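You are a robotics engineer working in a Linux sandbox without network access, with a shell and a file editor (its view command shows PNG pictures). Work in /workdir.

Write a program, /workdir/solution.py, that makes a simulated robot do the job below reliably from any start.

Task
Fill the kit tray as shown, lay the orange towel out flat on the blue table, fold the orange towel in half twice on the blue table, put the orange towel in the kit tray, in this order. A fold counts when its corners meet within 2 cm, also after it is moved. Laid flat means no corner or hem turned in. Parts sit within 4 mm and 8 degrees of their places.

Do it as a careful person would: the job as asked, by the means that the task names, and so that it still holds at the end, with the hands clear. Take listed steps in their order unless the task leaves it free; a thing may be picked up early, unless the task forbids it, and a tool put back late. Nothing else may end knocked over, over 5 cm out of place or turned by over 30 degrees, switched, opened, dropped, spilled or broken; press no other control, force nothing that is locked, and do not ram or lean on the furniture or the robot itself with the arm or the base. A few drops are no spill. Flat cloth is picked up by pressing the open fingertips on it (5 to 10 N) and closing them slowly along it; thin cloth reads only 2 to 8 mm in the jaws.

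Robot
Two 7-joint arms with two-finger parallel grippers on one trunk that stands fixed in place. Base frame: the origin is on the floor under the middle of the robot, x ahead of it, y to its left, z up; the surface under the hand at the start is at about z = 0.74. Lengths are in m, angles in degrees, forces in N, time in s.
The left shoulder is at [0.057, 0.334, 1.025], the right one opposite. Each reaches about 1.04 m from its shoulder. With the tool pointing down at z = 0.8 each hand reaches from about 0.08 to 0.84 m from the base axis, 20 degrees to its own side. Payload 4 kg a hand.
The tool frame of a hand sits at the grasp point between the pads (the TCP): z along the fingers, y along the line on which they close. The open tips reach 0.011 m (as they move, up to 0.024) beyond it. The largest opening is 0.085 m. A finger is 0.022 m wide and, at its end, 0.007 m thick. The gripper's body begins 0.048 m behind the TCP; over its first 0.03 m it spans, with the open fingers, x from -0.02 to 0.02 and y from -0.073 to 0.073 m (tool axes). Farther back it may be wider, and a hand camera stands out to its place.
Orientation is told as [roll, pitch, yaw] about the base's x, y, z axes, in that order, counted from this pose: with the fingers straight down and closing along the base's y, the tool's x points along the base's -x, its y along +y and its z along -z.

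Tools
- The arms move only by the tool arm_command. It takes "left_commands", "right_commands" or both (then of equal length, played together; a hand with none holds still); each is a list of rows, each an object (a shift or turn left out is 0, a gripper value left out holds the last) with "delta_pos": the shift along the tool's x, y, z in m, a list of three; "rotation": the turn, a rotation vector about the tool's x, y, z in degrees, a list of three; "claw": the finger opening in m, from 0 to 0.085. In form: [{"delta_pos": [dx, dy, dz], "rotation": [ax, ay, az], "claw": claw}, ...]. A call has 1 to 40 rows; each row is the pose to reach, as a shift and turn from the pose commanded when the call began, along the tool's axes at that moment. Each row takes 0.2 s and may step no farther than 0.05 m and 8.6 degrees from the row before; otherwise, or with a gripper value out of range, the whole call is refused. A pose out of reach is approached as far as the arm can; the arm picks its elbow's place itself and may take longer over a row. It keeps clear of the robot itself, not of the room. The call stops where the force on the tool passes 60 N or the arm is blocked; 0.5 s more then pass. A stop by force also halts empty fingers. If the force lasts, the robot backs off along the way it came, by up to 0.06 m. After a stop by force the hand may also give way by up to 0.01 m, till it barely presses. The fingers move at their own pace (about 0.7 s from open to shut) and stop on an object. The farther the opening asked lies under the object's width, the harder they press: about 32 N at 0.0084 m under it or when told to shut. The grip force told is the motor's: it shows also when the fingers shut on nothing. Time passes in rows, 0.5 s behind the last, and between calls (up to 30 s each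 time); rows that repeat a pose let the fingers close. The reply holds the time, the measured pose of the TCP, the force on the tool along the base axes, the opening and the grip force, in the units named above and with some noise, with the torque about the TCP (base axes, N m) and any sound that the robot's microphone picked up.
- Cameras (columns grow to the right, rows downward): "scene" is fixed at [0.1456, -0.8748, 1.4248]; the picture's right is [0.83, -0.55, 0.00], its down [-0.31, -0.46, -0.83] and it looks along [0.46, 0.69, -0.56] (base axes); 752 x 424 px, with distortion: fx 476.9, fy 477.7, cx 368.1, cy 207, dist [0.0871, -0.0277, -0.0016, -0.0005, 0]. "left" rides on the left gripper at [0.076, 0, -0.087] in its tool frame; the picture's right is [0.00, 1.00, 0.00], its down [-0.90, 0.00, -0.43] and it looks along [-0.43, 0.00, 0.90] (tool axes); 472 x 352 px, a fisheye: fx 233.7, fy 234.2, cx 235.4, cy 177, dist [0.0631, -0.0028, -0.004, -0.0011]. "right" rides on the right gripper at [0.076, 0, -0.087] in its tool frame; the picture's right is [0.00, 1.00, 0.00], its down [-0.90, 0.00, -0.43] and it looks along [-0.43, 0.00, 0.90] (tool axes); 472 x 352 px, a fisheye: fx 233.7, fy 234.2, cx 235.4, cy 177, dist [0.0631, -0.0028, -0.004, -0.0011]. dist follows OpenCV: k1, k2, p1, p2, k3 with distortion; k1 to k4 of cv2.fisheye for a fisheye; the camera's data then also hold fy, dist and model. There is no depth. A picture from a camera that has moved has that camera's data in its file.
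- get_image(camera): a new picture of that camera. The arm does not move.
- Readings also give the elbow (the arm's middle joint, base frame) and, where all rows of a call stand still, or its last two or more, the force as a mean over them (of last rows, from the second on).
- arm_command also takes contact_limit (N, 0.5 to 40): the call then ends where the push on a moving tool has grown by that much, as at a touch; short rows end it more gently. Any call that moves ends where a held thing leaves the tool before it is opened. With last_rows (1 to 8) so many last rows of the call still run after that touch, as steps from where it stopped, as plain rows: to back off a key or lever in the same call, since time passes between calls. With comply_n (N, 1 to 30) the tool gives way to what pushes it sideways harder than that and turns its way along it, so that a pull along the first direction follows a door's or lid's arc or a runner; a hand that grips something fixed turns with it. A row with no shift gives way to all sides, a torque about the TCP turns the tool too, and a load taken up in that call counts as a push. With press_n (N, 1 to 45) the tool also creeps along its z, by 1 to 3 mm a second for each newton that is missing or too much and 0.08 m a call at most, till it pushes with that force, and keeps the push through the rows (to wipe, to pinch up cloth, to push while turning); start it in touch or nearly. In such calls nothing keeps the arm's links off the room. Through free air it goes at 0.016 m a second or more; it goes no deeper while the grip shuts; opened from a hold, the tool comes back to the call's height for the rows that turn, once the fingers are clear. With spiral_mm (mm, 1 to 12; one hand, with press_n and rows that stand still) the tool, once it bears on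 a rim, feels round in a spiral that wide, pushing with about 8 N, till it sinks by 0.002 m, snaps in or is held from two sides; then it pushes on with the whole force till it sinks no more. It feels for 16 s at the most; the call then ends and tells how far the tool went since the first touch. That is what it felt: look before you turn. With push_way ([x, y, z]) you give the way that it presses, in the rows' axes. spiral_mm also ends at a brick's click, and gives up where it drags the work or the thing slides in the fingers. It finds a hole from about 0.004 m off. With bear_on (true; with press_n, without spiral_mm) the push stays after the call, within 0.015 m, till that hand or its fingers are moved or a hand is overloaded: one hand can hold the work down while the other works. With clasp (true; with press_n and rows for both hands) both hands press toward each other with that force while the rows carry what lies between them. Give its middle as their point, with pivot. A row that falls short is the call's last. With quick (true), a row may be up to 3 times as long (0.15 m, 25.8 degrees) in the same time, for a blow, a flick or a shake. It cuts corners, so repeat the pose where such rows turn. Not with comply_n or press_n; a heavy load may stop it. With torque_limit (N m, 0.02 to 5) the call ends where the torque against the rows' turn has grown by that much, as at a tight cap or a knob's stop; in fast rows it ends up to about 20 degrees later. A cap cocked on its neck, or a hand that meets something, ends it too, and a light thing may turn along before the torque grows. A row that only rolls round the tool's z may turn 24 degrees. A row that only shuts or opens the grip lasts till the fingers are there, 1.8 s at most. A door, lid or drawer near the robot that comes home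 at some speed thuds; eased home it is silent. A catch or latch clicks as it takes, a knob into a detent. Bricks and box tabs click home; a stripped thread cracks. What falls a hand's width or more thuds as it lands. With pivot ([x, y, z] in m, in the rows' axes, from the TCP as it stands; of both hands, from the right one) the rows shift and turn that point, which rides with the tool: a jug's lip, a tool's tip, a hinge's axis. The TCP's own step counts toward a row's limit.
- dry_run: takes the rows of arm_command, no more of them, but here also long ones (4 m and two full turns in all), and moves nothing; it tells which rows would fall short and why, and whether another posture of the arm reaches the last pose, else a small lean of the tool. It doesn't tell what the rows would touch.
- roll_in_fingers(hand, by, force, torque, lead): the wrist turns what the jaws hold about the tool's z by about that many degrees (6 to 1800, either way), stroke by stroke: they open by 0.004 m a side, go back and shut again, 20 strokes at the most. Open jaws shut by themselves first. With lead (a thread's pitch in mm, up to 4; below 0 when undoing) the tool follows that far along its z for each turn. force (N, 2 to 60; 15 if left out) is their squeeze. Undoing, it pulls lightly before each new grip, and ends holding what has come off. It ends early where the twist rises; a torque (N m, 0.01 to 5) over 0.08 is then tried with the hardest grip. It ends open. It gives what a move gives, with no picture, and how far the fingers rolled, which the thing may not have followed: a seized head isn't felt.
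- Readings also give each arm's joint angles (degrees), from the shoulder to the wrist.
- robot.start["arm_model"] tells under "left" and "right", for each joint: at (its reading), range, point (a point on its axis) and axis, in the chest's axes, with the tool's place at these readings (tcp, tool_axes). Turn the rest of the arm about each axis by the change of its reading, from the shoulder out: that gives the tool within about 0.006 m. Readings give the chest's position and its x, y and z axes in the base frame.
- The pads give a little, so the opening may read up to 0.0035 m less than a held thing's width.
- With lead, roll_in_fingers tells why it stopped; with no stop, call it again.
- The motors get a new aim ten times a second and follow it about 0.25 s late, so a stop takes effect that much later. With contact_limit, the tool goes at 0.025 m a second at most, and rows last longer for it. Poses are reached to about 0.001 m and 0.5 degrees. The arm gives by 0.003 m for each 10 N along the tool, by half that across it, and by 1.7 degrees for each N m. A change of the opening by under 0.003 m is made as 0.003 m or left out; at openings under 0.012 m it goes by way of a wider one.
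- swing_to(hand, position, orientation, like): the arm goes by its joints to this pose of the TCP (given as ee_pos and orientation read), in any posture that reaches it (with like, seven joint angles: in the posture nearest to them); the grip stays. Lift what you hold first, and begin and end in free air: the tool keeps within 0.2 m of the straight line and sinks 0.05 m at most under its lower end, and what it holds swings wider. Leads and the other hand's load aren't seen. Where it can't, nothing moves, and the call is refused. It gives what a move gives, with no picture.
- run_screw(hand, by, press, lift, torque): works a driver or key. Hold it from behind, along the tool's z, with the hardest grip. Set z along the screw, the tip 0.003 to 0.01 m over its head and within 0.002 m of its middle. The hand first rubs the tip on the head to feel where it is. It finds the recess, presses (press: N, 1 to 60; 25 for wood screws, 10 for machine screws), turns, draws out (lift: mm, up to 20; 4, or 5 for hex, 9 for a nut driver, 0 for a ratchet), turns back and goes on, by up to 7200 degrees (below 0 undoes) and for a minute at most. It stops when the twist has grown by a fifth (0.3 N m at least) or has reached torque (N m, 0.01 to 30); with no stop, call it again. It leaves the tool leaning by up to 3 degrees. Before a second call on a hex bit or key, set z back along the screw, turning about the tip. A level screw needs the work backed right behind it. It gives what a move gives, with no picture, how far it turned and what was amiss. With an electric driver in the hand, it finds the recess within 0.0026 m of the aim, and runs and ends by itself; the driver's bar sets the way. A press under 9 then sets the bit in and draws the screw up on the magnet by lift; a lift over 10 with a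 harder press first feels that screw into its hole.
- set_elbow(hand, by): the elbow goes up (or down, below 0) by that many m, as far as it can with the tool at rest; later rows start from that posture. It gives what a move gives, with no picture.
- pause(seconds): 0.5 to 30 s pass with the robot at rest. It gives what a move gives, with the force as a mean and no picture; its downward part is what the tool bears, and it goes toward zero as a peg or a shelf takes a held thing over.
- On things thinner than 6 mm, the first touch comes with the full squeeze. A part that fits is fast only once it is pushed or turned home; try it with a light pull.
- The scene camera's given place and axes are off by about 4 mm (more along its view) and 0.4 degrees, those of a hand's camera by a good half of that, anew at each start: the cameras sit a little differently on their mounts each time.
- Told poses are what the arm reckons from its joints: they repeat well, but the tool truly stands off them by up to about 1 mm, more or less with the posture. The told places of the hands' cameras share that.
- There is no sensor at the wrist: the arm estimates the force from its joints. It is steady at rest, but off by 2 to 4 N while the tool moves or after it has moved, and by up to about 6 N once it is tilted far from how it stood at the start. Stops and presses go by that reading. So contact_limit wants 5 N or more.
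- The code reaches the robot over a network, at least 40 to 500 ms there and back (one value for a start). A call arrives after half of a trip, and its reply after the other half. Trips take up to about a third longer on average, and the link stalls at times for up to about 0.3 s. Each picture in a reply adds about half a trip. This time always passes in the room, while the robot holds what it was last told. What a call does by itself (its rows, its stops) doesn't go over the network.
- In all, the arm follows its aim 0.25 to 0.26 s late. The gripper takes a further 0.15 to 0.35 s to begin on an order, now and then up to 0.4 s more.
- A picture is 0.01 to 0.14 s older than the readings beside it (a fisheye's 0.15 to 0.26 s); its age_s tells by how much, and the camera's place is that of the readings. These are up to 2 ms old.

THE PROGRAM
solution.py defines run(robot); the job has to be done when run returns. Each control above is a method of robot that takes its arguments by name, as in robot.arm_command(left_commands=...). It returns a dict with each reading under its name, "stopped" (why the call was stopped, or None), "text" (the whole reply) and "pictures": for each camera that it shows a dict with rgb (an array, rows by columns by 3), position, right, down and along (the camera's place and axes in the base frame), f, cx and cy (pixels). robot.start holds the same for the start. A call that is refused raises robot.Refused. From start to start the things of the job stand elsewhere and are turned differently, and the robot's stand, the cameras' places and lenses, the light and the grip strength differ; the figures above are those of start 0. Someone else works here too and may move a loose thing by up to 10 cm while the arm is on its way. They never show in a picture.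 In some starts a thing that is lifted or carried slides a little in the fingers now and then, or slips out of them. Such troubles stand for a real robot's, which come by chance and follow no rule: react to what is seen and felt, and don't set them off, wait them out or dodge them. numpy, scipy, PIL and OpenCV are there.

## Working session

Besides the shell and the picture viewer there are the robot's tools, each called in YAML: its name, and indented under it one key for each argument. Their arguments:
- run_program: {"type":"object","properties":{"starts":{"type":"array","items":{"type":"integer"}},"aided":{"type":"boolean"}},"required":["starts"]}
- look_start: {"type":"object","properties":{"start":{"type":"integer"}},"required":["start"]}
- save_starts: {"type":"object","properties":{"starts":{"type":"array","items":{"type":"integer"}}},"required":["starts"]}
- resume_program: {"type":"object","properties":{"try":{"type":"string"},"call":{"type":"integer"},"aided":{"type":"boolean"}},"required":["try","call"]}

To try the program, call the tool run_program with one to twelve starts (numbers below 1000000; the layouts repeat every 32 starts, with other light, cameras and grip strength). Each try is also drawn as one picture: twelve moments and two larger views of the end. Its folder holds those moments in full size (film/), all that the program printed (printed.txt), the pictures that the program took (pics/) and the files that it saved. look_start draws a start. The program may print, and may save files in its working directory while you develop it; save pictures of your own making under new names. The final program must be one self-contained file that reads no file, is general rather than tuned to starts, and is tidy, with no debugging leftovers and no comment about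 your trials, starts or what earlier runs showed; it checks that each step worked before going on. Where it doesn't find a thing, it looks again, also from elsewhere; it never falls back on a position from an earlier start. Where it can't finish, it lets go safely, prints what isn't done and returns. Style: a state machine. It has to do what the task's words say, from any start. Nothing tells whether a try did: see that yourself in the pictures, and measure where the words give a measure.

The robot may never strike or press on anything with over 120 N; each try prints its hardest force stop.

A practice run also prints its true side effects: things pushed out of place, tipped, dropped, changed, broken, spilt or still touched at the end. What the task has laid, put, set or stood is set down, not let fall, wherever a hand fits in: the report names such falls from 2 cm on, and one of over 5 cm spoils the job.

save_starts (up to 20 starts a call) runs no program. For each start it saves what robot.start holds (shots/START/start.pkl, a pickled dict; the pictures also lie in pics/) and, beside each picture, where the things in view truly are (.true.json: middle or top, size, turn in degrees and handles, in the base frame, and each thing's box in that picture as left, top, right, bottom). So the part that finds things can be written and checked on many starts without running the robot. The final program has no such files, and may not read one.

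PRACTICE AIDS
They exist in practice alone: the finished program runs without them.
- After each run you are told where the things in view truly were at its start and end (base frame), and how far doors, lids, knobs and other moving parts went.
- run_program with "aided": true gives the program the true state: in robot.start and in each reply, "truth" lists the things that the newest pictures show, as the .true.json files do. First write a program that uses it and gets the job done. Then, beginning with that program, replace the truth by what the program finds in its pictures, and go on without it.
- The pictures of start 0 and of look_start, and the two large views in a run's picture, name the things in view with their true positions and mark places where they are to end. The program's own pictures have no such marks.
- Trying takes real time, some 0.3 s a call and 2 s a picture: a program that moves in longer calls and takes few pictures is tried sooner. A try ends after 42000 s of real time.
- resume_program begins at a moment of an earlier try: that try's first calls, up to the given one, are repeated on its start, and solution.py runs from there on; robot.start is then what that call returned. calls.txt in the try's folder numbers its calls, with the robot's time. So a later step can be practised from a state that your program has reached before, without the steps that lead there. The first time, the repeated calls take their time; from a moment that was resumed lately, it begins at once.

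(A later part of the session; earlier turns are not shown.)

```bash
cd /workdir && wc -l src/*.py && cat build.sh && cat final.py && cat dev/ed.py
```

```text
  258 src/a_motion.py
  116 src/b_view.py
  368 src/c_things.py
  282 src/d_plan.py
  247 src/e_towel.py
  650 src/f_job.py
   67 src/z_debug.py
   10 src/z_trial.py
 1998 total
cat src/[a-z]_*.py > solution.py; python3 -m py_compile solution.py
import glob,re
s=''.join(open(f).read() for f in sorted(glob.glob('src/[a-y]_*.py')))
s=''.join(l for l in s.splitlines(True) if not re.match(r'\s*(log|check_tray|check_part|check_towel|check_glance)\(',l))
s=s[:s.index('def run(robot):')]+'def run(robot):\n    Job(robot).run()\n'
s=re.sub(r'\n+(# -{60,} [^\n]*)\n',r'\n\n\n\1\n',s)
open('solution.py','w').write(s); compile(s,'solution.py','exec')
print(len(s.splitlines()),'lines; long:',[i+1 for i,l in enumerate(s.splitlines()) if len(l)>120])
import re
def sub(f,a,b,n=1):
    s=open('src/'+f).read(); assert s.count(a)>=1,(f,a); assert n==0 or s.count(a)==n,(f,a,s.count(a)); open('src/'+f,'w').write(s.replace(a,b))
def between(f,a,b,new):
    s=open('src/'+f).read(); i=s.index(a); j=s.index(b,i) if b else len(s); open('src/'+f,'w').write(s[:i]+new+s[j:])
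```

```bash
cd /workdir && cat src/a_motion.py src/b_view.py
```

```text
import copy
import itertools
from dataclasses import dataclass, replace
from functools import cached_property, lru_cache

import cv2
import numpy as np
from scipy import ndimage
from scipy.optimize import least_squares
from scipy.sparse import csr_matrix
from scipy.sparse.csgraph import dijkstra
from scipy.spatial import cKDTree
from scipy.spatial.transform import Rotation

# ---------------------------------------------------------------- geometry

HANDS = ("left", "right")
SIDE = {"left": 1.0, "right": -1.0}
SHOULDER = {hand: np.array([0.057, 0.334 * SIDE[hand], 1.025]) for hand in HANDS}
UPPER_ARM, FOREARM, WRIST_BEHIND_TCP = 0.42, 0.314, 0.31
WRIST_REACH = 0.718
OPEN = 0.085
TABLE_Z = 0.74
UP = np.array([0.0, 0.0, 1.0])


class Setback(Exception):
    """A step did not work out; the state machine looks again and retries."""


def unit(angle):
    """The level unit vector with this azimuth (degrees)."""
    return np.array([np.cos(np.radians(angle)), np.sin(np.radians(angle)), 0.0])


def azimuth(v):
    return float(np.degrees(np.arctan2(v[1], v[0])))


def wrap(angle, period=360.0):
    return (angle + period / 2) % period - period / 2


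def at_height(p, z):
    return np.array([p[0], p[1], z])


def flat_distance(a, b):
    return float(np.hypot(a[0] - b[0], a[1] - b[1]))


def nearer_hand(point):
    return min(HANDS, key=lambda hand: flat_distance(point, SHOULDER[hand]))


def tip_length(width):
    """How far the fingertips stand beyond the TCP at this opening."""
    return np.sqrt(0.0575 ** 2 - (width / 2 - 0.0055) ** 2) - 0.033


def box_points(x, y, z, spacing=0.008):
    """Points that fill a box, given by its ranges."""
    ticks = [np.linspace(a, b, int(abs(b - a) / spacing) + 2) for a, b in (x, y, z)]
    return np.stack(np.meshgrid(*ticks), -1).reshape(-1, 3)


def finger_boxes(width):
    """The pads and links of both fingers in the tool frame."""
    tip, half = tip_length(width), width / 2
    pieces = [(0.011, half, half + 0.007, tip - 0.040, tip),
              (0.008, half, half + 0.012, tip - 0.040, tip - 0.007),
              (0.014, half, half + 0.016, tip - 0.046, tip - 0.038),
              (0.017, half, half + 0.034, tip - 0.070, tip - 0.046)]
    return [box_points((-x, x), (side * inner, side * outer), (back, front), 0.01)
            for x, inner, outer, back, front in pieces for side in (1, -1)]


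@lru_cache
def hand_points(width):
    """The whole hand with its camera and wrist, in the tool frame."""
    return np.vstack(finger_boxes(width) + [
        box_points((-0.020, 0.020), (-0.073, 0.073), (-0.078, -0.048), 0.016),
        box_points((-0.040, 0.040), (-0.045, 0.045), (-0.140, -0.078), 0.02),
        box_points((-0.062, 0.100), (-0.030, 0.030), (-0.140, -0.078), 0.02),
        box_points((-0.045, 0.045), (-0.045, 0.045), (-0.350, -0.140), 0.05)])


@dataclass(frozen=True)
class Pose:
    """A TCP pose. head: azimuth of the camera's side of the hand; tilt: how far the
    fingers point that way; roll: a turn about that level direction."""
    p: np.ndarray
    head: float
    tilt: float = 0.0
    roll: float = 0.0

    @cached_property
    def axes(self):
        turn = Rotation.from_euler("ZXY", [self.head + 180, -self.roll, self.tilt], degrees=True)
        return turn.as_matrix() * [-1, 1, -1]

    @classmethod
    def of_tips(cls, point, head, tilt=0.0, roll=0.0, width=0.0):
        """The pose that has the middle of the fingertips at the point."""
        pose = cls(np.asarray(point, float), head, tilt, roll)
        return pose.shifted(-pose.axes[:, 2] * tip_length(width))

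    @classmethod
    def of_camera(cls, point, head, tilt):
        """The pose that has the hand camera at the point; tilt 25 looks straight down."""
        pose = cls(np.asarray(point, float), head, tilt)
        return pose.shifted(-pose.axes @ [0.076, 0.0, -0.087])

    @classmethod
    def of_turn(cls, point, turn):
        """From the rotation that the robot's orientation readings describe."""
        yaw, roll, tilt = turn.as_euler("ZXY", degrees=True)
        return cls(np.asarray(point, float), wrap(yaw - 180), tilt, -roll)

    def leaning(self, toward, angle):
        """Swung about the shut fingertips, so that they point that much more toward an azimuth."""
        swing = Rotation.from_rotvec(angle * unit(toward - 90), degrees=True)
        return Pose.of_turn(self.tips() + swing.apply(self.p - self.tips()),
                            swing * Rotation.from_matrix(self.axes * [-1, 1, -1]))

    def tips(self, width=0.0):
        return self.p + self.axes[:, 2] * tip_length(width)

    def shifted(self, by):
        return replace(self, p=self.p + by)

    def raised_to(self, z):
        return replace(self, p=at_height(self.p, max(z, self.p[2])))


def wrist_turn(hand, pose):
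    """How far the hand is turned from the middle of its last joint's range."""
    return wrap(pose.head - azimuth(pose.p - SHOULDER[hand]))


def in_reach(hand, pose):
    """Whether the arm gets there with its elbow up and ahead of the shoulder, and its wrist within range."""
    wrist = pose.p - WRIST_BEHIND_TCP * pose.axes[:, 2] - SHOULDER[hand]
    span = np.linalg.norm(wrist)
    if not 0.28 < span < WRIST_REACH or np.linalg.norm(wrist - UP * UPPER_ARM) < FOREARM + 0.03:
        return False
    rise = np.arcsin(wrist[2] / span) - np.arccos((span ** 2 + FOREARM ** 2 - UPPER_ARM ** 2) / (2 * span * FOREARM))
    forearm = np.cos(rise) * unit(azimuth(wrist)) + np.sin(rise) * UP
    return abs(wrist_turn(hand, pose)) < 140 and forearm @ pose.axes[:, 2] > np.cos(np.radians(114))


def within_reach(hand, pose):
    """The pose, leaning about the fingertips no more than the arm's reach asks.
    A plain tilt is preferred, as it keeps both fingertips level."""
    away = azimuth(pose.p - SHOULDER[hand])
    choices = (pose.leaning(*swing) for lean in sorted(range(-60, 104, 4), key=abs)
               for swing in ((pose.head, np.clip(lean, -32, 32)), (away, lean / 1.5)))
    return next((choice for choice in choices if in_reach(hand, choice)), pose)


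def reaching(hand, tips, head):
    """The most upright pose that has the shut fingertips at a point."""
    return within_reach(hand, Pose.of_tips(tips, wrap(head)))


# ---------------------------------------------------------------- arms

class Arms:
    """Moves both arms through poses given in the base frame."""

    def __init__(self, robot):
        self.robot = robot
        self.reading = robot.pause(seconds=0.5)

    def pose(self, hand):
        turn = Rotation.from_euler("xyz", self.reading[hand + "_orientation"], degrees=True)
        return Pose.of_turn(self.reading[hand + "_ee_pos"], turn)

    def width(self, hand):
        return self.reading[hand + "_width"]

    def follow(self, paths, step=0.045, claw=None, **options):
        """Takes each hand through its list of poses, in step with the other hand.
        Returns why the move was stopped, or None."""
        rows = self._interpolate(paths, step)
        count = len(next(iter(rows.values())))
        for first in range(0, count, 40):
            commands = {hand + "_commands": self._relative(hand, poses[first:first + 40], claw)
                        for hand, poses in rows.items()}
            self.reading = self.robot.arm_command(**commands, **options)
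            if self.reading["stopped"]:
                return self.reading["stopped"]
            if any(np.linalg.norm(self.pose(hand).p - poses[:first + 40][-1].p) > 0.02
                   for hand, poses in rows.items()):
                return "out of reach"
        return None

    def move(self, paths, **options):
        """As follow, for moves that have to arrive."""
        stopped = self.follow(paths, **options)
        if stopped:
            raise Setback(f"a move ended early ({stopped})")

    def stay(self, hands, claws, **options):
        """Rows without a shift, one for each finger opening (None keeps it)."""
        rows = [{} if claw is None else {"claw": float(claw)} for claw in claws]
        rows = [dict(row, delta_pos=[0.0, 0.0, 0.0]) for row in rows]
        self.reading = self.robot.arm_command(**{hand + "_commands": rows for hand in hands}, **options)

    def work_one_finger(self, still, start, end, **options):
        """Changes the opening slowly, and shifts each hand so that the finger toward its azimuth stays put."""
        def shift(hand, wider):
            axes = self.pose(hand).axes
            return (max(wider, 0) * abs(axes[2, 1]) * UP - wider * unit(still[hand])) / 2 @ axes

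        claws = np.linspace(start, end, int(abs(end - start) / 0.004) + 1)
        orders = [float(claw) if claw > 0.006 else 0.0 for claw in [*claws[1:], end, end]]
        commands = {hand + "_commands": [{"claw": order, "delta_pos": shift(hand, before - start).tolist()}
                                         for before, order in zip([*claws, end], orders)]
                    for hand in still}
        self.reading = self.robot.arm_command(**commands, **options)

    def is_bent_back(self, hand):
        return self.reading[hand + "_joint angles"][1] < -10

    def is_twisted(self, hand):
        joints = self.reading[hand + "_joint angles"]
        return self.is_bent_back(hand) or abs(joints[2]) > 40 or joints[3] < 0 or abs(joints[4]) > 100

    def unwind(self, hand, pose):
        """Goes to the pose by the joints, into the plain elbow-up posture."""
        like = [-azimuth(pose.p - SHOULDER[hand]), 15, 0, 95, 0, 50, 0]
        self.reading = self.robot.swing_to(hand=hand, position=pose.p.tolist(), like=like,
                                           orientation=[0.0, pose.tilt, wrap(pose.head + 180)])

    def _interpolate(self, paths, step):
        def numbers(hand, pose):
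            head = azimuth(pose.p - SHOULDER[hand]) + wrist_turn(hand, pose)
            return [*pose.p, head, pose.tilt, pose.roll]

        knots = np.array([[numbers(hand, pose) for pose in [self.pose(hand), *path]]
                          for hand, path in paths.items()])
        rows = []
        for a, b in zip(knots.swapaxes(0, 1), knots.swapaxes(0, 1)[1:]):
            shift = np.linalg.norm((b - a)[:, :3], axis=1).max()
            turn = np.linalg.norm((b - a)[:, 3:], axis=1).max()
            n = int(max(shift / step, turn / 7.0)) + 1
            rows += [a + (b - a) * (i + 1) / n for i in range(n)]
        return {hand: [Pose(row[k, :3], *row[k, 3:]) for row in rows] for k, hand in enumerate(paths)}

    def _relative(self, hand, poses, claw):
        start = self.pose(hand)
        back = start.axes.T
        grip = {} if claw is None else {"claw": float(claw)}
        return [{"delta_pos": (back @ (pose.p - start.p)).tolist(),
                 "rotation": Rotation.from_matrix(back @ pose.axes).as_rotvec(degrees=True).tolist(),
                 **grip} for pose in poses]


# ---------------------------------------------------------------- pictures

UNSEEN, OTHER, TABLE, DARK, GREY, LIGHT, BLUISH, PURPLE, BLUE, GREEN, YELLOW, RED, ORANGE = range(13)
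TABLE_COLOUR = np.float32([0.45, 0.61, 0.79])


def classify(rgb):
    """Colour classes of a picture that is balanced on the table's blue."""
    hue, sat, value = cv2.split(cv2.cvtColor(rgb, cv2.COLOR_RGB2HSV))
    coloured = sat * value > 0.07
    grey = ~coloured | (value < 0.22) | (sat < 0.31 + 0.25 * np.maximum(0, 0.7 - value))
    yellow_from = 65 - 40 * sat
    rules = [(BLUE, coloured & (abs(hue - 217) < 14) & (sat > 0.70 - 0.1 * value)),
             (TABLE, ~grey & (hue > 195) & (hue < 217)),
             (BLUISH, ~grey & (hue >= 217) & (hue <= 231)),
             (PURPLE, coloured & (abs(hue - 262) < 31) & (sat > 0.31)),
             (GREEN, coloured & (abs(hue - 145) < 45) & (sat > 0.25)),
             (RED, coloured & (abs(wrap(hue + 12)) < 20) & (sat > 0.45)),
             (YELLOW, coloured & (hue > yellow_from) & (hue < 85) & (sat > 0.25)),
             (ORANGE, coloured & (hue > 8) & (hue <= yellow_from) & (sat > 0.25)),
             (DARK, grey & (value < 0.3)),
             (GREY, grey & (value < 0.62)),
             (LIGHT, grey)]
    return np.select([mask for _, mask in rules], [label for label, _ in rules], OTHER).astype(np.uint8)


def largest_blob(mask):
    labels, count = ndimage.label(mask)
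    return labels == 1 + np.argmax(np.bincount(labels.ravel())[1:]) if count else mask


def convex_fill(canvas, pixels, value):
    hull = cv2.convexHull(np.round(np.clip(pixels, -1e4, 1e4) * 16).astype(np.int32))
    cv2.fillConvexPoly(canvas, hull, value, shift=4)


def climb(score, start, steps, halvings):
    """Pattern search for the greatest score. Returns the place and its score."""
    place, steps = np.array(start, float), np.array(steps, float)
    best = score(place)
    for _ in range(halvings):
        for _ in range(12):
            before = best
            for move in np.vstack([np.diag(steps), -np.diag(steps)]):
                if move.any() and (value := score(place + move)) > best:
                    place, best = place + move, value
            if best == before:
                break
        steps /= 2
    return place, best


class View:
    """One picture of a hand camera, with its geometry and colour classes."""

    def __init__(self, picture, pose, width):
        self.pose, self.width = pose, width
        self.position = np.array(picture["position"])
        self.axes = np.array([picture[name] for name in ("right", "down", "along")])
        self.focus = np.array([picture["f"], picture["fy"]])
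        self.centre = np.array([picture["cx"], picture["cy"]])
        self.lens = np.poly1d([*picture["dist"][::-1], 1.0])
        rgb = cv2.GaussianBlur(np.asarray(picture["rgb"], np.float32) / 255, (0, 0), 0.6)
        self.rgb = rgb * self._balance(rgb)
        self.labels = classify(self.rgb)
        self._blank_hand()

    def remounted(self, mount_error):
        """The same picture, with the camera shifted and turned on its mount."""
        view = copy.copy(self)
        view.position = self.position + self.pose.axes @ mount_error[:3]
        view.axes = Rotation.from_rotvec(self.pose.axes @ mount_error[3:], degrees=True).apply(self.axes)
        return view

    def project(self, points):
        d = (np.asarray(points) - self.position) @ self.axes.T
        across = np.hypot(d[..., 0], d[..., 1]) + 1e-12
        angle = np.minimum(np.arctan2(across, d[..., 2]), 1.5)
        return d[..., :2] * (angle * self.lens(angle ** 2) / across)[..., None] * self.focus + self.centre

    def on_plane(self, pixels, z):
        """Where the rays through these pixels meet a level plane."""
        d = (np.asarray(pixels, float) - self.centre) / self.focus
        bent = np.linalg.norm(d, axis=-1, keepdims=True) + 1e-12
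        angles = np.linspace(0, 1.5, 300)
        angle = np.interp(bent, angles * self.lens(angles ** 2), angles)
        ray = np.concatenate([d / bent * np.sin(angle), np.cos(angle)], -1) @ self.axes
        return self.position + ray * (z - self.position[2]) / np.minimum(ray[..., 2:], -1e-3)

    def sample(self, image, points, interpolation=cv2.INTER_LINEAR):
        """The image's values at a two-dimensional array of points."""
        return cv2.remap(image, self.project(points).astype(np.float32), None, interpolation)

    def labels_at(self, points):
        return self.sample(self.labels, points, cv2.INTER_NEAREST)

    @staticmethod
    def _balance(rgb):
        hue, sat, value = cv2.split(cv2.cvtColor(rgb, cv2.COLOR_RGB2HSV))
        table = (abs(hue - 205) < 25) & (sat > 0.12) & (value > 0.35)
        if table.sum() < 500:
            return np.ones(3, np.float32)
        chroma = sat * value
        table &= chroma > 0.75 * np.percentile(chroma[table], 80)
        return TABLE_COLOUR / np.median(rgb[table], axis=0)

    def _blank_hand(self):
        hidden = np.zeros_like(self.labels)
        for box in finger_boxes(self.width):
            convex_fill(hidden, self.project(self.pose.p + box @ self.pose.axes.T), 1)
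        rows, columns = np.indices(hidden.shape)
        right, down = (columns - self.centre[0]) / self.focus[0], (rows - self.centre[1]) / self.focus[1]
        hidden[(np.hypot(right, down) > 1.18) | (down > 0.58) | ((down > 0.4) & (abs(right) > 0.4))] = 1
        self.labels[cv2.dilate(hidden, np.ones((7, 7), np.uint8)) > 0] = UNSEEN
```

```bash
cd /workdir && cat src/e_towel.py
```

```text
# ---------------------------------------------------------------- seeing the towel

TOWEL_SIDE, LAYER = 0.35, 0.006


@dataclass(frozen=True)
class Corner:
    """A point of the towel's outline where two fairly straight edges meet."""
    index: int
    point: np.ndarray
    inward: float
    angle: float
    bluntness: float  # how far the cloth ends short of where the edges would meet
    waviness: float

    @property
    def doubt(self):
        """Small for a true corner that lies flat."""
        return abs(self.angle - 90) / 20 + self.bluntness / 0.008 + self.waviness / 0.002


def deepest_shadow(view, grid, mask, cell):
    """How much darker than its surroundings the darkest line well inside the mask is."""
    inside = ndimage.distance_transform_edt(ndimage.binary_fill_holes(mask) & (view.labels_at(grid) != UNSEEN))
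    light = np.log(view.sample(np.ascontiguousarray(view.rgb[..., 0]), grid) + 0.02)
    shadow = ndimage.gaussian_filter(light, 0.008 / cell) - ndimage.gaussian_filter(light, 0.002 / cell)
    return shadow[inside > 0.032 / cell].max(initial=0.0)


class Towel:
    """The towel's outline on the table, counterclockwise in even steps."""
    STEP = 0.002

    def __init__(self, table, ahead, views, layers):
        self.ahead, cell, z = ahead, 0.001, TABLE_Z + layers * LAYER / 2
        grid = table.point(*np.mgrid[0.003:0.445:cell, table.right_end + 0.03:table.left_end:cell], z)
        redness = []
        for view in views:
            red, _, blue = cv2.split(view.rgb)
            ratio = view.sample((red - blue) / (red + blue + 0.1), grid)
            redness.append(np.where(view.labels_at(grid) == UNSEEN, np.nan, ratio))
        mask = largest_blob(ndimage.binary_opening(np.fmin.reduce(redness) > 0.1, iterations=2))
        self.area = ndimage.binary_fill_holes(mask).sum() * cell ** 2
        if self.area < 0.008:
            raise Setback("the towel is not in sight")
        self.is_smooth = min(deepest_shadow(view, grid, mask, cell) for view in views) < 0.1
        contours, _ = cv2.findContours(np.uint8(mask), cv2.RETR_EXTERNAL, cv2.CHAIN_APPROX_NONE)
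        columns, rows = contours[0][:, 0].T
        line = ndimage.gaussian_filter1d(grid[rows, columns], 1.5, axis=0, mode="wrap")
        run = np.r_[0, np.cumsum(np.linalg.norm(np.diff(line, axis=0), axis=1))]
        self.outline = np.stack([np.interp(np.arange(0, run[-1], self.STEP), run, v) for v in line.T], 1)

    def stretch(self, index, start, end):
        """The outline between two distances from one of its points."""
        steps = np.linspace(start, end, round(abs(end - start) / self.STEP) + 1) / self.STEP
        return self.outline[(index + np.round(steps).astype(int)) % len(self.outline)]

    def index_near(self, point):
        return np.linalg.norm((self.outline - point)[:, :2], axis=1).argmin()

    def edge_near(self, point):
        return at_height(self.stretch(self.index_near(point), -0.012, 0.012).mean(0), TABLE_Z)

    def corner_near(self, point):
        return min((corner.point for corner in self.corners), key=lambda p: flat_distance(p, point), default=point)

    @cached_property
    def corners(self):
        before, after = (np.roll(self.outline, by, axis=0) - self.outline for by in (14, -14))
        bend = np.degrees(np.arctan2(np.cross(after, before)[:, 2], (after * before).sum(1))) % 360
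        sharpest = (bend == ndimage.minimum_filter1d(bend, 25, mode="wrap")) & (bend < 150)
        return [self._corner(index) for index in np.flatnonzero(sharpest)]

    def _corner(self, index):
        legs = [self.stretch(index, 0.012 * way, 0.056 * way) for way in (1, -1)]
        ways = [azimuth(leg[-8:].mean(0) - leg[:8].mean(0)) for leg in legs]
        normals = np.array([unit(ways[0] - 90), unit(ways[1] + 90)])
        angle = (ways[1] - ways[0]) % 360
        inward = ways[0] + angle / 2
        offsets = [leg @ normal for leg, normal in zip(legs, normals)]
        meeting = np.linalg.lstsq(normals, np.mean(offsets, axis=1), rcond=None)[0]
        tip = self.outline[index]
        bluntness = flat_distance(meeting, tip)
        point = meeting if bluntness < 0.008 else tip - 0.004 * unit(inward)
        return Corner(index, at_height(point, TABLE_Z), wrap(inward), angle, bluntness, np.std(offsets, axis=1).max())

    @cached_property
    def box(self):
        """The corners of the smallest rectangle round the towel: near left, near right, far right, far left."""
        rectangle = cv2.minAreaRect(np.float32(self.outline[:, :2]))
        points = np.array([at_height(p, TABLE_Z) for p in cv2.boxPoints(rectangle)])
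        return points[np.argsort([(azimuth(p - points.mean(0)) - self.ahead - 90) % 360 for p in points])]

    @property
    def size(self):
        """Along the table and across it."""
        return flat_distance(*self.box[:2]), flat_distance(*self.box[1:3])

    @cached_property
    def outermost(self):
        """The corners nearest to those of the box."""
        return [self._corner(self.index_near(point)) for point in self.box]

    @property
    def is_flat(self):
        tips = self.outline[[corner.index for corner in self.outermost]]
        sides, diagonals = (np.linalg.norm(tips - np.roll(tips, by, axis=0), axis=1) for by in (1, 2))
        log("FLAT?", np.int32(sides * 1e3), np.int32(diagonals[:2] * 1e3), np.round([c.doubt for c in self.outermost], 1))
        return (self.area > 0.95 * TOWEL_SIDE ** 2 and sides.min() > 0.94 * TOWEL_SIDE
                and diagonals.min() > 1.33 * TOWEL_SIDE and max(corner.doubt for corner in self.outermost) < 1.9)

    def is_rectangle(self, least, most):
        return (self.is_smooth and np.all(np.clip(self.size, least, most) == self.size)
                and self.area > 0.85 * np.prod(self.size))

    @property
    def is_folded_once(self):
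        return self.is_rectangle((0.335, 0.165), (0.375, 0.186))

    @property
    def is_folded_twice(self):
        return self.is_rectangle(0.165, 0.202)


# ---------------------------------------------------------------- planning the towel's moves

@dataclass(frozen=True)
class Bench(Frame):
    """The strip of the table on which the towel is laid and folded, with a hand on either side."""
    is_sideways: bool = False

    @classmethod
    def across(cls, table, tray):
        return cls(table.point(0.0, max(0.0, table.coordinates(tray.origin)[1] + 0.44)), table.ahead)

    @classmethod
    def for_both_arms(cls, table, tray):
        """Across the table; where the right arm is too short for that, along it toward the tray."""
        bench = cls.across(table, tray)
        if flat_distance(bench.point(table.FREE_DEPTH, -TOWEL_SIDE / 2), SHOULDER["right"]) < 1.0:
            return bench
        return cls(bench.point(0.22, 0.135), table.ahead - 90, is_sideways=True)

    def half_turn(self, hand, turn):
        """180 where a wrist can't well take that turn (the left hand's, mirrored for the right one) here,
        so that the fingers swap places; else 0."""
        pose = Pose(self.point(0.2, SIDE[hand] * TOWEL_SIDE / 2), self.ahead + SIDE[hand] * turn)
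        return 180 * (abs(wrist_turn(hand, pose)) > 130)

    def lane(self, hand):
        """The line along the table on which one hand alone can draw the towel out."""
        if self.is_sideways:
            return Frame(self.point(0.17, min(0.0, 0.1 * SIDE[hand])), self.ahead)
        return Frame(self.point(0.2, 0.03), self.ahead + 90 * SIDE[hand])


@dataclass(frozen=True)
class Pinch:
    """Fingers astride the towel's edge: one on the table beside it, the other on the cloth."""
    hand: str
    edge: np.ndarray
    inward: float
    head: float
    opening: float = 0.048
    gap: float = 0.008  # between the outer finger and the edge
    slope: float = 3.0  # of the line from the outer fingertip up to the inner one

    @classmethod
    def of_corner(cls, hand, corner, bench):
        """Along the corner's diagonal, or as nearly so as the arm's reach allows."""
        across = 90 * SIDE[hand] + bench.half_turn(hand, 45)
        choices = [cls(hand, corner.point, corner.inward + skew, wrap(corner.inward + skew + across))
                   for skew in (0, -10, 10, -20, 20)]
        return next((pinch for pinch in choices if pinch.pose), choices[0])

    @classmethod
    def of_middle(cls, hand, towel):
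        middle = towel.outline.mean(0)
        head = azimuth(middle - SHOULDER[hand])
        return cls(hand, middle, head + 90, head, opening=0.04, gap=0.02, slope=0.0)

    @property
    def middle(self):
        return at_height(self.edge, TABLE_Z) + (self.opening / 2 - self.gap) * unit(self.inward)

    @cached_property
    def pose(self):
        """With the lowest edge of the fingertips on the table; None if it is out of reach."""
        roll = self.slope * np.sign(wrap(self.inward - self.head))
        for tilt in (0, 6, 12, -12, 18, 24, -24, 30, 36, 42, 48):
            rise = np.sin(np.radians([abs(tilt), self.slope])) @ [0.011, self.opening / 2 + 0.007]
            pose = Pose.of_tips(self.middle + rise * UP, self.head, tilt, roll, self.opening)
            if in_reach(self.hand, pose) and in_reach(self.hand, pose.shifted(0.1 * UP)):
                return pose
        return None

    def on_top(self):
        """Both fingers on the cloth, which takes up the top layer alone."""
        return replace(self, opening=0.04, gap=-0.018, slope=0.0)

    def is_possible(self, terrain):
        if not self.pose:
            return False
        points = self.pose.p + hand_points(self.opening) @ self.pose.axes.T
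        return terrain.overlap(points, 0.004) < 0.006


class Hem:
    """The towel's outline from one corner on to another."""

    def __init__(self, towel, first, second, bench):
        length = (second.index - first.index) % len(towel.outline) * towel.STEP
        self.span = flat_distance(first.point, second.point)
        self.doubt = (first.doubt + second.doubt + min(abs(length - TOWEL_SIDE + 0.005) / 0.02, 4)
                      + max(0.0, self.span - TOWEL_SIDE - 0.01) / 0.02)
        self.turn = wrap(azimuth(second.point - first.point) + 90 - bench.ahead)  # 0 for a straight near hem
        self.is_near = abs(self.turn) < 90
        self.last = second
        ends = (first, second) if self.is_near else (second, first)
        self.pinches = [Pinch.of_corner(*choice, bench) for choice in zip(HANDS, ends)]

    def is_handy(self, terrain):
        return abs(wrap(self.turn, 180)) < 50 and all(pinch.is_possible(terrain) for pinch in self.pinches)


def find_hems(towel, bench, sides):
    """What looks like whole hems, the likeliest first. sides tells which will do: True near ones, False far ones."""
    hems = [Hem(towel, *ends, bench) for ends in itertools.permutations(towel.corners, 2)]
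    hems = [hem for hem in hems if hem.is_near in sides and hem.doubt < 9 and hem.span > 0.22]
    log("HEM", sorted((round(float(h.doubt + 2 * (not h.is_near)), 1), bool(h.is_near)) for h in hems)[:3])
    return sorted(hems, key=lambda hem: hem.doubt + 2 * (abs(hem.turn) > 50))


def plan_single_pinch(towel, terrain):
    """A pinch of the clearest corner that a hand gets at, or else of the middle."""
    options = []
    for corner in sorted(towel.corners, key=lambda corner: corner.doubt):
        for hand in sorted(HANDS, key=lambda hand: flat_distance(corner.point, SHOULDER[hand])):
            bearing = azimuth(corner.point - SHOULDER[hand])
            options.append(Pinch(hand, corner.point, corner.inward, bearing + wrap(corner.inward + 90 - bearing, 180)))
    for pinch in options + [Pinch.of_middle(hand, towel) for hand in HANDS]:
        if pinch.is_possible(terrain):
            return pinch
    raise Setback("no hand gets at the towel")
```

```bash
cd /workdir && sed -n 1,330p src/f_job.py
```

```text
# ---------------------------------------------------------------- looking and travelling

TRAVEL_Z = 0.91
THINNEST_CLOTH, DOUBLED_CLOTH = 0.0012, 0.0062  # what one layer and two read at least in the jaws
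# Ways to look at a spot, in order of preference: the hand's tilt and the slant of the line of sight.
FROM_ABOVE = ((12, 0), (22, 10), (32, 20), (42, 30), (55, 42), (0, -12), (-10, -22))
OBLIQUELY = ((-5, -27), (35, 30), (45, 38), (10, -12), (55, 45))


class Robot(Arms):
    """The arms with their cameras."""

    def __init__(self, robot):
        super().__init__(robot)
        self.mount_error = {}

    def view(self, hand):
        picture = self.robot.get_image(camera=hand)["pictures"][hand]
        view = View(picture, self.pose(hand), np.clip(self.width(hand), 0, OPEN))
        return view.remounted(self.mount_error.get(hand, np.zeros(6)))

    @staticmethod
    def viewpoint(hand, target, height, turn=0.0, ways=FROM_ABOVE):
        """A pose for looking at the target, turned as nearly as can be by that much from the arm's line."""
        for easing, (tilt, slant) in itertools.product((1, 0.7, 0.4, 0), ways):
            head = azimuth(target - SHOULDER[hand]) + easing * turn
            camera = target + height * (UP - np.tan(np.radians(slant)) * unit(head))
            pose = Pose.of_camera(camera, head, tilt)
            if in_reach(hand, pose):
                return pose
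        raise Setback(f"the {hand} hand cannot look there")

    @staticmethod
    def rest_pose(hand):
        bearing = 55 * SIDE[hand]
        return Pose(at_height(SHOULDER[hand] + 0.54 * unit(bearing), 1.04), bearing, 15)

    def route(self, hand, goal):
        """A way over the tops of the things on the table that keeps the wrist away from the shoulder."""
        ends = self.pose(hand).raised_to(TRAVEL_Z), goal.raised_to(TRAVEL_Z)
        closest = min(0.54, *(flat_distance(pose.p, SHOULDER[hand]) for pose in ends))
        knots = [[*pose.p - SHOULDER[hand], wrist_turn(hand, pose), pose.tilt, pose.roll] for pose in ends]
        poses = []
        for x, y, z, turn, tilt, roll in np.linspace(*knots, 5):
            bearing, stretch = azimuth((x, y)), max(np.hypot(x, y), closest)
            poses.append(Pose(SHOULDER[hand] + stretch * unit(bearing) + z * UP, bearing + turn, tilt, roll))
        return [*(within_reach(hand, pose) for pose in poses), goal]

    def travel(self, goals, claw=None):
        self.move({hand: self.route(hand, goal) for hand, goal in goals.items()}, claw=claw)
        if any(self.is_bent_back(hand) for hand in goals):
            raise Setback("an elbow has swung behind its shoulder")

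    def rest(self, *hands):
        """Parks hands out to their own sides, in the plain posture."""
        routes = {hand: self.route(hand, self.rest_pose(hand)) for hand in hands
                  if flat_distance(self.pose(hand).p, self.rest_pose(hand).p) > 0.02}
        stopped = routes and self.follow(routes, claw=OPEN)
        for hand in hands:
            if stopped or self.is_twisted(hand):
                self.unwind(hand, self.rest_pose(hand))

    def make_way_for(self, hand):
        self.rest(*(other for other in HANDS if other != hand))

    def look(self, poses):
        """Pictures from the given pose of each hand."""
        self.travel(poses, claw=OPEN)
        for hand, pose in poses.items():
            if self.is_twisted(hand) and pose.p[2] > TRAVEL_Z + 0.12:
                self.unwind(hand, pose)
        self.stay(poses, [None])
        return [self.view(hand) for hand in poses]

    def look_round(self, hand, target, height, turns, ways=FROM_ABOVE):
        self.make_way_for(hand)
        return [self.look({hand: self.viewpoint(hand, target, height, turn, ways)})[0] for turn in turns]

    def lower_until_touch(self, hand, depth, step=0.003):
        self.follow({hand: [self.pose(hand).shifted(-depth * UP)]}, step=step, contact_limit=7)

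    def rise(self, hand):
        self.follow({hand: [within_reach(hand, self.pose(hand).raised_to(TRAVEL_Z))]}, step=0.02)

    def slide_cloth(self, start, end, turn):
        """Presses the open fingertips on the cloth, and takes it along over the table."""
        hand = nearer_hand(start)
        head = azimuth(start - SHOULDER[hand]) - turn / 2
        self.make_way_for(hand)
        self.travel({hand: reaching(hand, at_height(start, TABLE_Z + 0.05), head)}, claw=0.08)
        self.lower_until_touch(hand, 0.07, step=0.005)
        here = self.pose(hand)
        there = replace(here.shifted(at_height(end - start, 0.0)), head=here.head + turn)
        self.follow({hand: [here, there]}, step=0.006, press_n=4.5)
        self.rise(hand)

    def pinch(self, pinches, press, least_width=THINNEST_CLOTH):
        """Presses the open fingertips on the cloth and closes them slowly along it."""
        hands = [pinch.hand for pinch in pinches]
        opening = pinches[0].opening
        if not all(pinch.pose for pinch in pinches):
            raise Setback("the towel lies out of reach")
        self.travel({pinch.hand: pinch.pose.shifted(0.025 * UP) for pinch in pinches}, claw=opening)
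        self.follow({pinch.hand: [pinch.pose.shifted(0.003 * UP)] for pinch in pinches}, step=0.005, contact_limit=12)
        self.stay(hands, [None] * 4, press_n=press)
        self.work_one_finger({pinch.hand: pinch.inward for pinch in pinches}, opening, 0.0, press_n=press)
        log("GRIP", [self.width(hand) for hand in hands])
        if min(self.width(hand) for hand in hands) < least_width:
            self.release_cloth({pinch.hand: pinch.inward + 180 for pinch in pinches}, 0.04, -0.004)
            raise Setback("the fingers missed a layer of the towel")

    def hands_with_cloth(self):
        return [hand for hand in HANDS if THINNEST_CLOTH < self.width(hand) < 0.03]

    def carry_cloth(self, paths, step=0.03):
        self.move(paths, step=step)
        if not set(paths) <= set(self.hands_with_cloth()):
            raise Setback("the towel has slipped out")

    def release_cloth(self, outward, sweep, sink=0.0):
        """Opens each hand toward its azimuth, and strokes the cloth out that way with the other finger."""
        self.work_one_finger({hand: way + 180 for hand, way in outward.items()}, 0.004, 0.05)
        ends = {hand: reaching(hand, self.pose(hand).tips() + sweep * unit(way) - sink * UP, self.pose(hand).head)
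                for hand, way in outward.items()}
        self.move({hand: [end, end.shifted(0.04 * UP)] for hand, end in ends.items()}, step=0.01)


# ---------------------------------------------------------------- the job

HANGING = 0.365
# Depth on the table and height of the fingertips. The low hem is dragged first, so that it trails.
LAYING_BACK = ((0.3, HANGING), (0.42, HANGING), (0.42, 0.315), (0.32, 0.28), (0.16, 0.265), (0.22, HANGING),
               *[(0.42, HANGING)] * 3, (0.42, 0.315), (0.32, 0.285), (0.19, 0.17), (0.09, 0.05), (0.05, 0.01))
LAYING_FORTH = ((0.2, HANGING), (-0.05, HANGING), (-0.05, 0.27), (0.1, 0.25), (0.22, 0.15), (0.31, 0.05), (0.355, 0.01))
# Place along the table and height of the fingertips.
TRAILING_PATH = (0.1, 0.45), (0.25, 0.48), (0.25, 0.42), (0.13, 0.37), (-0.17, 0.07), (-0.25, 0.012)
# Distance short of the far hem, height of the fingertips and the left hand's turn.
FIRST_FOLD = (0.2, 0.18, -100), (0.14, 0.15, -80), (0.08, 0.1, -65), (0.04, 0.05, -52), (0.024, 0.018, -45)
# Distance short of the right edge and height of the fingertips.
SECOND_FOLD = (0.28, 0.045), (0.23, 0.1), (0.17, 0.118), (0.11, 0.1), (0.067, 0.06), (0.053, 0.028)
# The fingertips outward and left of their last place, and their height. The push back squares the layers.
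STOWING_PATH = ((-0.005, 0.26, 0.05), (-0.005, 0.19, 0.075), (-0.005, 0.12, 0.07), (-0.005, 0.0, 0.06),
                (0.007, -0.032, 0.029), (-0.003, 0.01, 0.029))
STOWING_TURN = 63
# The first fold is laid a little to the right, as the second one pushes its inner layers out.
FOLD_SKEW = 0.0, -0.0085, 0.8
HALF_HAND_GAP = 0.145
FROM_CREASE = 0.103, 0.104  # where the second fold is taken up and laid down
FARTHEST_POCKET = 0.85
TRIES_PER_STEP = 30


class Job:
    """A state machine: each state is a method that returns the next state."""

    def __init__(self, robot):
        self.robot = Robot(robot)
        self.refusal = robot.Refused
        self.checkpoint = self.get_bearings  # the state to go on from after a setback
        self.tries = 0  # spent on the present step
        self.table = self.tray = self.bench = self.towel = self.transfer = self.held = None
        self.loose = {}  # the parts outside their pockets, as last seen
        self.filled, self.failed_poses = [], []
        self.by_near_hem, self.area_before, self.stalls = True, 0.0, 0  # of the last tries at spreading the towel
        self.tray_home = None  # the tray as it stood before it was drawn nearer
        self.towel_spot = None  # where the last move should have left the towel

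    def run(self):
        state = self.get_bearings
        while state:
            log("STATE", state.__name__)
            try:
                state = state()
            except (Setback, self.refusal) as trouble:
                log("SETBACK", trouble)
                print(f"Setback in {state.__name__}: {trouble}")
                self.tries += 1
                state = None if state == self.give_up else self.recover
            if state and self.tries > TRIES_PER_STEP:
                state = self.give_up

    @property
    def variation(self):
        """A small shift that makes each new look a different one."""
        return -0.06 * np.sin(2.0 * self.tries)

    def put_held_part_aside(self):
        robot, grasp = self.robot, self.held
        self.held = None
        if robot.width(grasp.hand) > grasp.span - 0.008:
            here = robot.pose(grasp.hand)
            terrain = self.terrain(without=grasp.part.kind)
            spots = nearest(terrain.free_spots(0.05), here.p, 30)
            if transfer := plan_set_down(grasp, here.tilt, spots, terrain):
                path = carry_path(grasp, here, transfer.place, terrain, clearance=0.025)
                robot.follow({grasp.hand: path + [transfer.place.shifted(0.025 * UP)]})
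            robot.lower_until_touch(grasp.hand, 0.16, step=0.005)
        robot.stay([grasp.hand], [grasp.span + POCKET_PLAY, None])

    def put_towel_down(self):
        robot, self.area_before = self.robot, 0.0
        if hands := robot.hands_with_cloth():
            poses = {hand: robot.pose(hand) for hand in hands}
            robot.follow({hand: [pose.shifted((TABLE_Z + 2 * LAYER - pose.tips()[2]) * UP)]
                          for hand, pose in poses.items()}, step=0.005, contact_limit=7)
            robot.stay(hands, [0.05])

    def clear_hands(self):
        """Sets down what is held, and parks the hands."""
        if self.held:
            self.put_held_part_aside()
        elif not self.wanted:
            self.put_towel_down()
        for hand in HANDS:
            self.robot.rise(hand)
        self.robot.rest(*HANDS)

    def recover(self):
        """Clears the hands and looks again."""
        if self.transfer:
            self.failed_poses += [self.transfer.grasp.pose, self.transfer.place]
            self.transfer = None
        if not self.wanted and any(self.robot.pose(hand).p[2] > TRAVEL_Z for hand in self.robot.hands_with_cloth()):
            return self.trail_towel
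        self.clear_hands()
        return self.checkpoint

    def give_up(self):
        steps = [f"put the {kind.name} into its pocket" for kind in KIT if kind not in self.filled]
        reached = {self.check_first_fold: 1, self.check_second_fold: 1, self.check_stowed: 2}.get(self.checkpoint, 0)
        steps += ["lay the towel out flat", "fold the towel twice", "put the towel into the tray"][reached:]
        print("Not done: " + "; ".join(steps) + ".")
        self.clear_hands()

    def finish(self):
        self.clear_hands()
        print("Done: the tray is filled, and the towel lies folded in it.")

    def get_bearings(self):
        """Finds the table and the tray, and calibrates the camera that will work there."""
        robot = self.robot
        poses = {hand: Pose(np.array([0.55 + self.variation, 0.32 * SIDE[hand], 1.1]), 0, 20) for hand in HANDS}
        for hand in HANDS:
            robot.unwind(hand, poses[hand])
        views = robot.look(poses)
        self.table = find_table(views)
        self.tray = find_tray(self.table, views)
        if not self.tray:
            raise Setback("the tray is not in sight")
        hand = nearer_hand(self.tray.origin)
        views = robot.look_round(hand, at_height(self.tray.origin, Tray.INSERT_Z), 0.23, (-80, 0, 80))
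        robot.mount_error[hand] = calibrate(self.tray, views)
        self.see_tray([view.remounted(robot.mount_error[hand]) for view in views])
        return self.survey

    # ------------------------------------------------------------ filling the tray

    @property
    def wanted(self):
        """The next part on the card."""
        return next((kind for kind in KIT if kind not in self.filled), None)

    def terrain(self, without=None):
        parts = [seated(kind, self.tray) for kind in self.filled]
        parts += [part for kind, part in self.loose.items() if kind is not without]
        return Terrain(self.table, self.tray, parts, [self.towel.outline] if self.wanted else [], self.failed_poses)

    def see_tray(self, views):
        """Follows the tray, which is light and shifts. Returns whether it was seen."""
        tray, share = max((fit_tray(self.tray, view) for view in views), key=lambda fit: fit[1])
        tray = tray if share > 0.45 else find_tray(self.table, views)
        self.tray = tray or self.tray
        check_tray(self, share)
        return tray is not None

    def survey(self):
        """Looks over the whole table."""
        robot, table = self.robot, self.table
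        self.checkpoint, shift = self.survey, self.variation
        targets = {"left": table.point(0.22 + shift, table.left_end - 0.18 + shift),
                   "right": self.tray.point(-0.1 + shift, 0.0)}
        views = robot.look({hand: robot.viewpoint(hand, targets[hand], 0.44) for hand in HANDS})
        farther_in = targets["left"] - 0.27 * unit(table.ahead + 90)
        views += robot.look({"left": robot.viewpoint("left", farther_in, 0.44, turn=20)})
        self.see_tray(views)
        self.towel = Towel(table, table.ahead, views, layers=1)
        for kind in KIT:
            if kind not in self.filled and (part := find_part(kind, views, table, self.tray)):
                self.loose[kind] = part
                check_part(self, part, "survey")
            elif kind is self.wanted:
                raise Setback(f"the {kind.name} is not in sight")
        return self.choose_move

    def choose_move(self):
        """Looks closely at the next part, and ticks it off or plans its next move."""
        kind, rough = self.wanted, self.loose[self.wanted].middle
        views = self.robot.look_round(nearer_hand(rough), at_height(rough, 0.77), 0.25, (-45, 45), OBLIQUELY)
        part = find_part(kind, views, self.table, self.tray)
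        if not part:
            raise Setback(f"the {kind.name} is not where it was")
        self.loose[kind] = part
        check_part(self, part, "close" + " SEATED" * part.is_seated)
        if part.is_seated:
            self.filled.append(self.loose.pop(kind).kind)
            self.tries, self.transfer, self.failed_poses = 0, None, []
            return self.survey if self.wanted else self.put_tray_back if self.tray_home else self.inspect_towel
        self.tries += 1
        pockets = [self.tray.pocket(kind) for kind in KIT]
        if max(flat_distance(pocket, SHOULDER[nearer_hand(pocket)]) for pocket in pockets) > FARTHEST_POCKET:
            return self.draw_tray_nearer
        self.transfer = plan_transfer(part, self.tray, self.terrain(without=kind))
        if not self.transfer:
            return self.nudge_part
        log("PLAN", self.transfer.grasp.hand, self.transfer.grasp.pose, self.transfer.place, self.transfer.cost, self.transfer.into_pocket)
        return self.pick_part

    def look_at_tray(self):
        target = self.tray.point(-0.08, self.variation)
        if not self.see_tray(self.robot.look_round(nearer_hand(self.tray.origin), target, 0.3, (0,))):
            raise Setback("the tray is not in sight")

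    def slide_tray(self, goal):
        """Takes the tray by its left wall, and slides it over the table."""
        robot, hand = self.robot, nearer_hand(goal.origin)
        start, end = (reaching(hand, tray.point(-0.16, Tray.HALF_WIDTH - Tray.WALL / 2, TABLE_Z + 0.015), tray.ahead)
                      for tray in (self.tray, goal))
        robot.make_way_for(hand)
        robot.travel({hand: start.shifted(0.04 * UP)}, claw=0.03)
```

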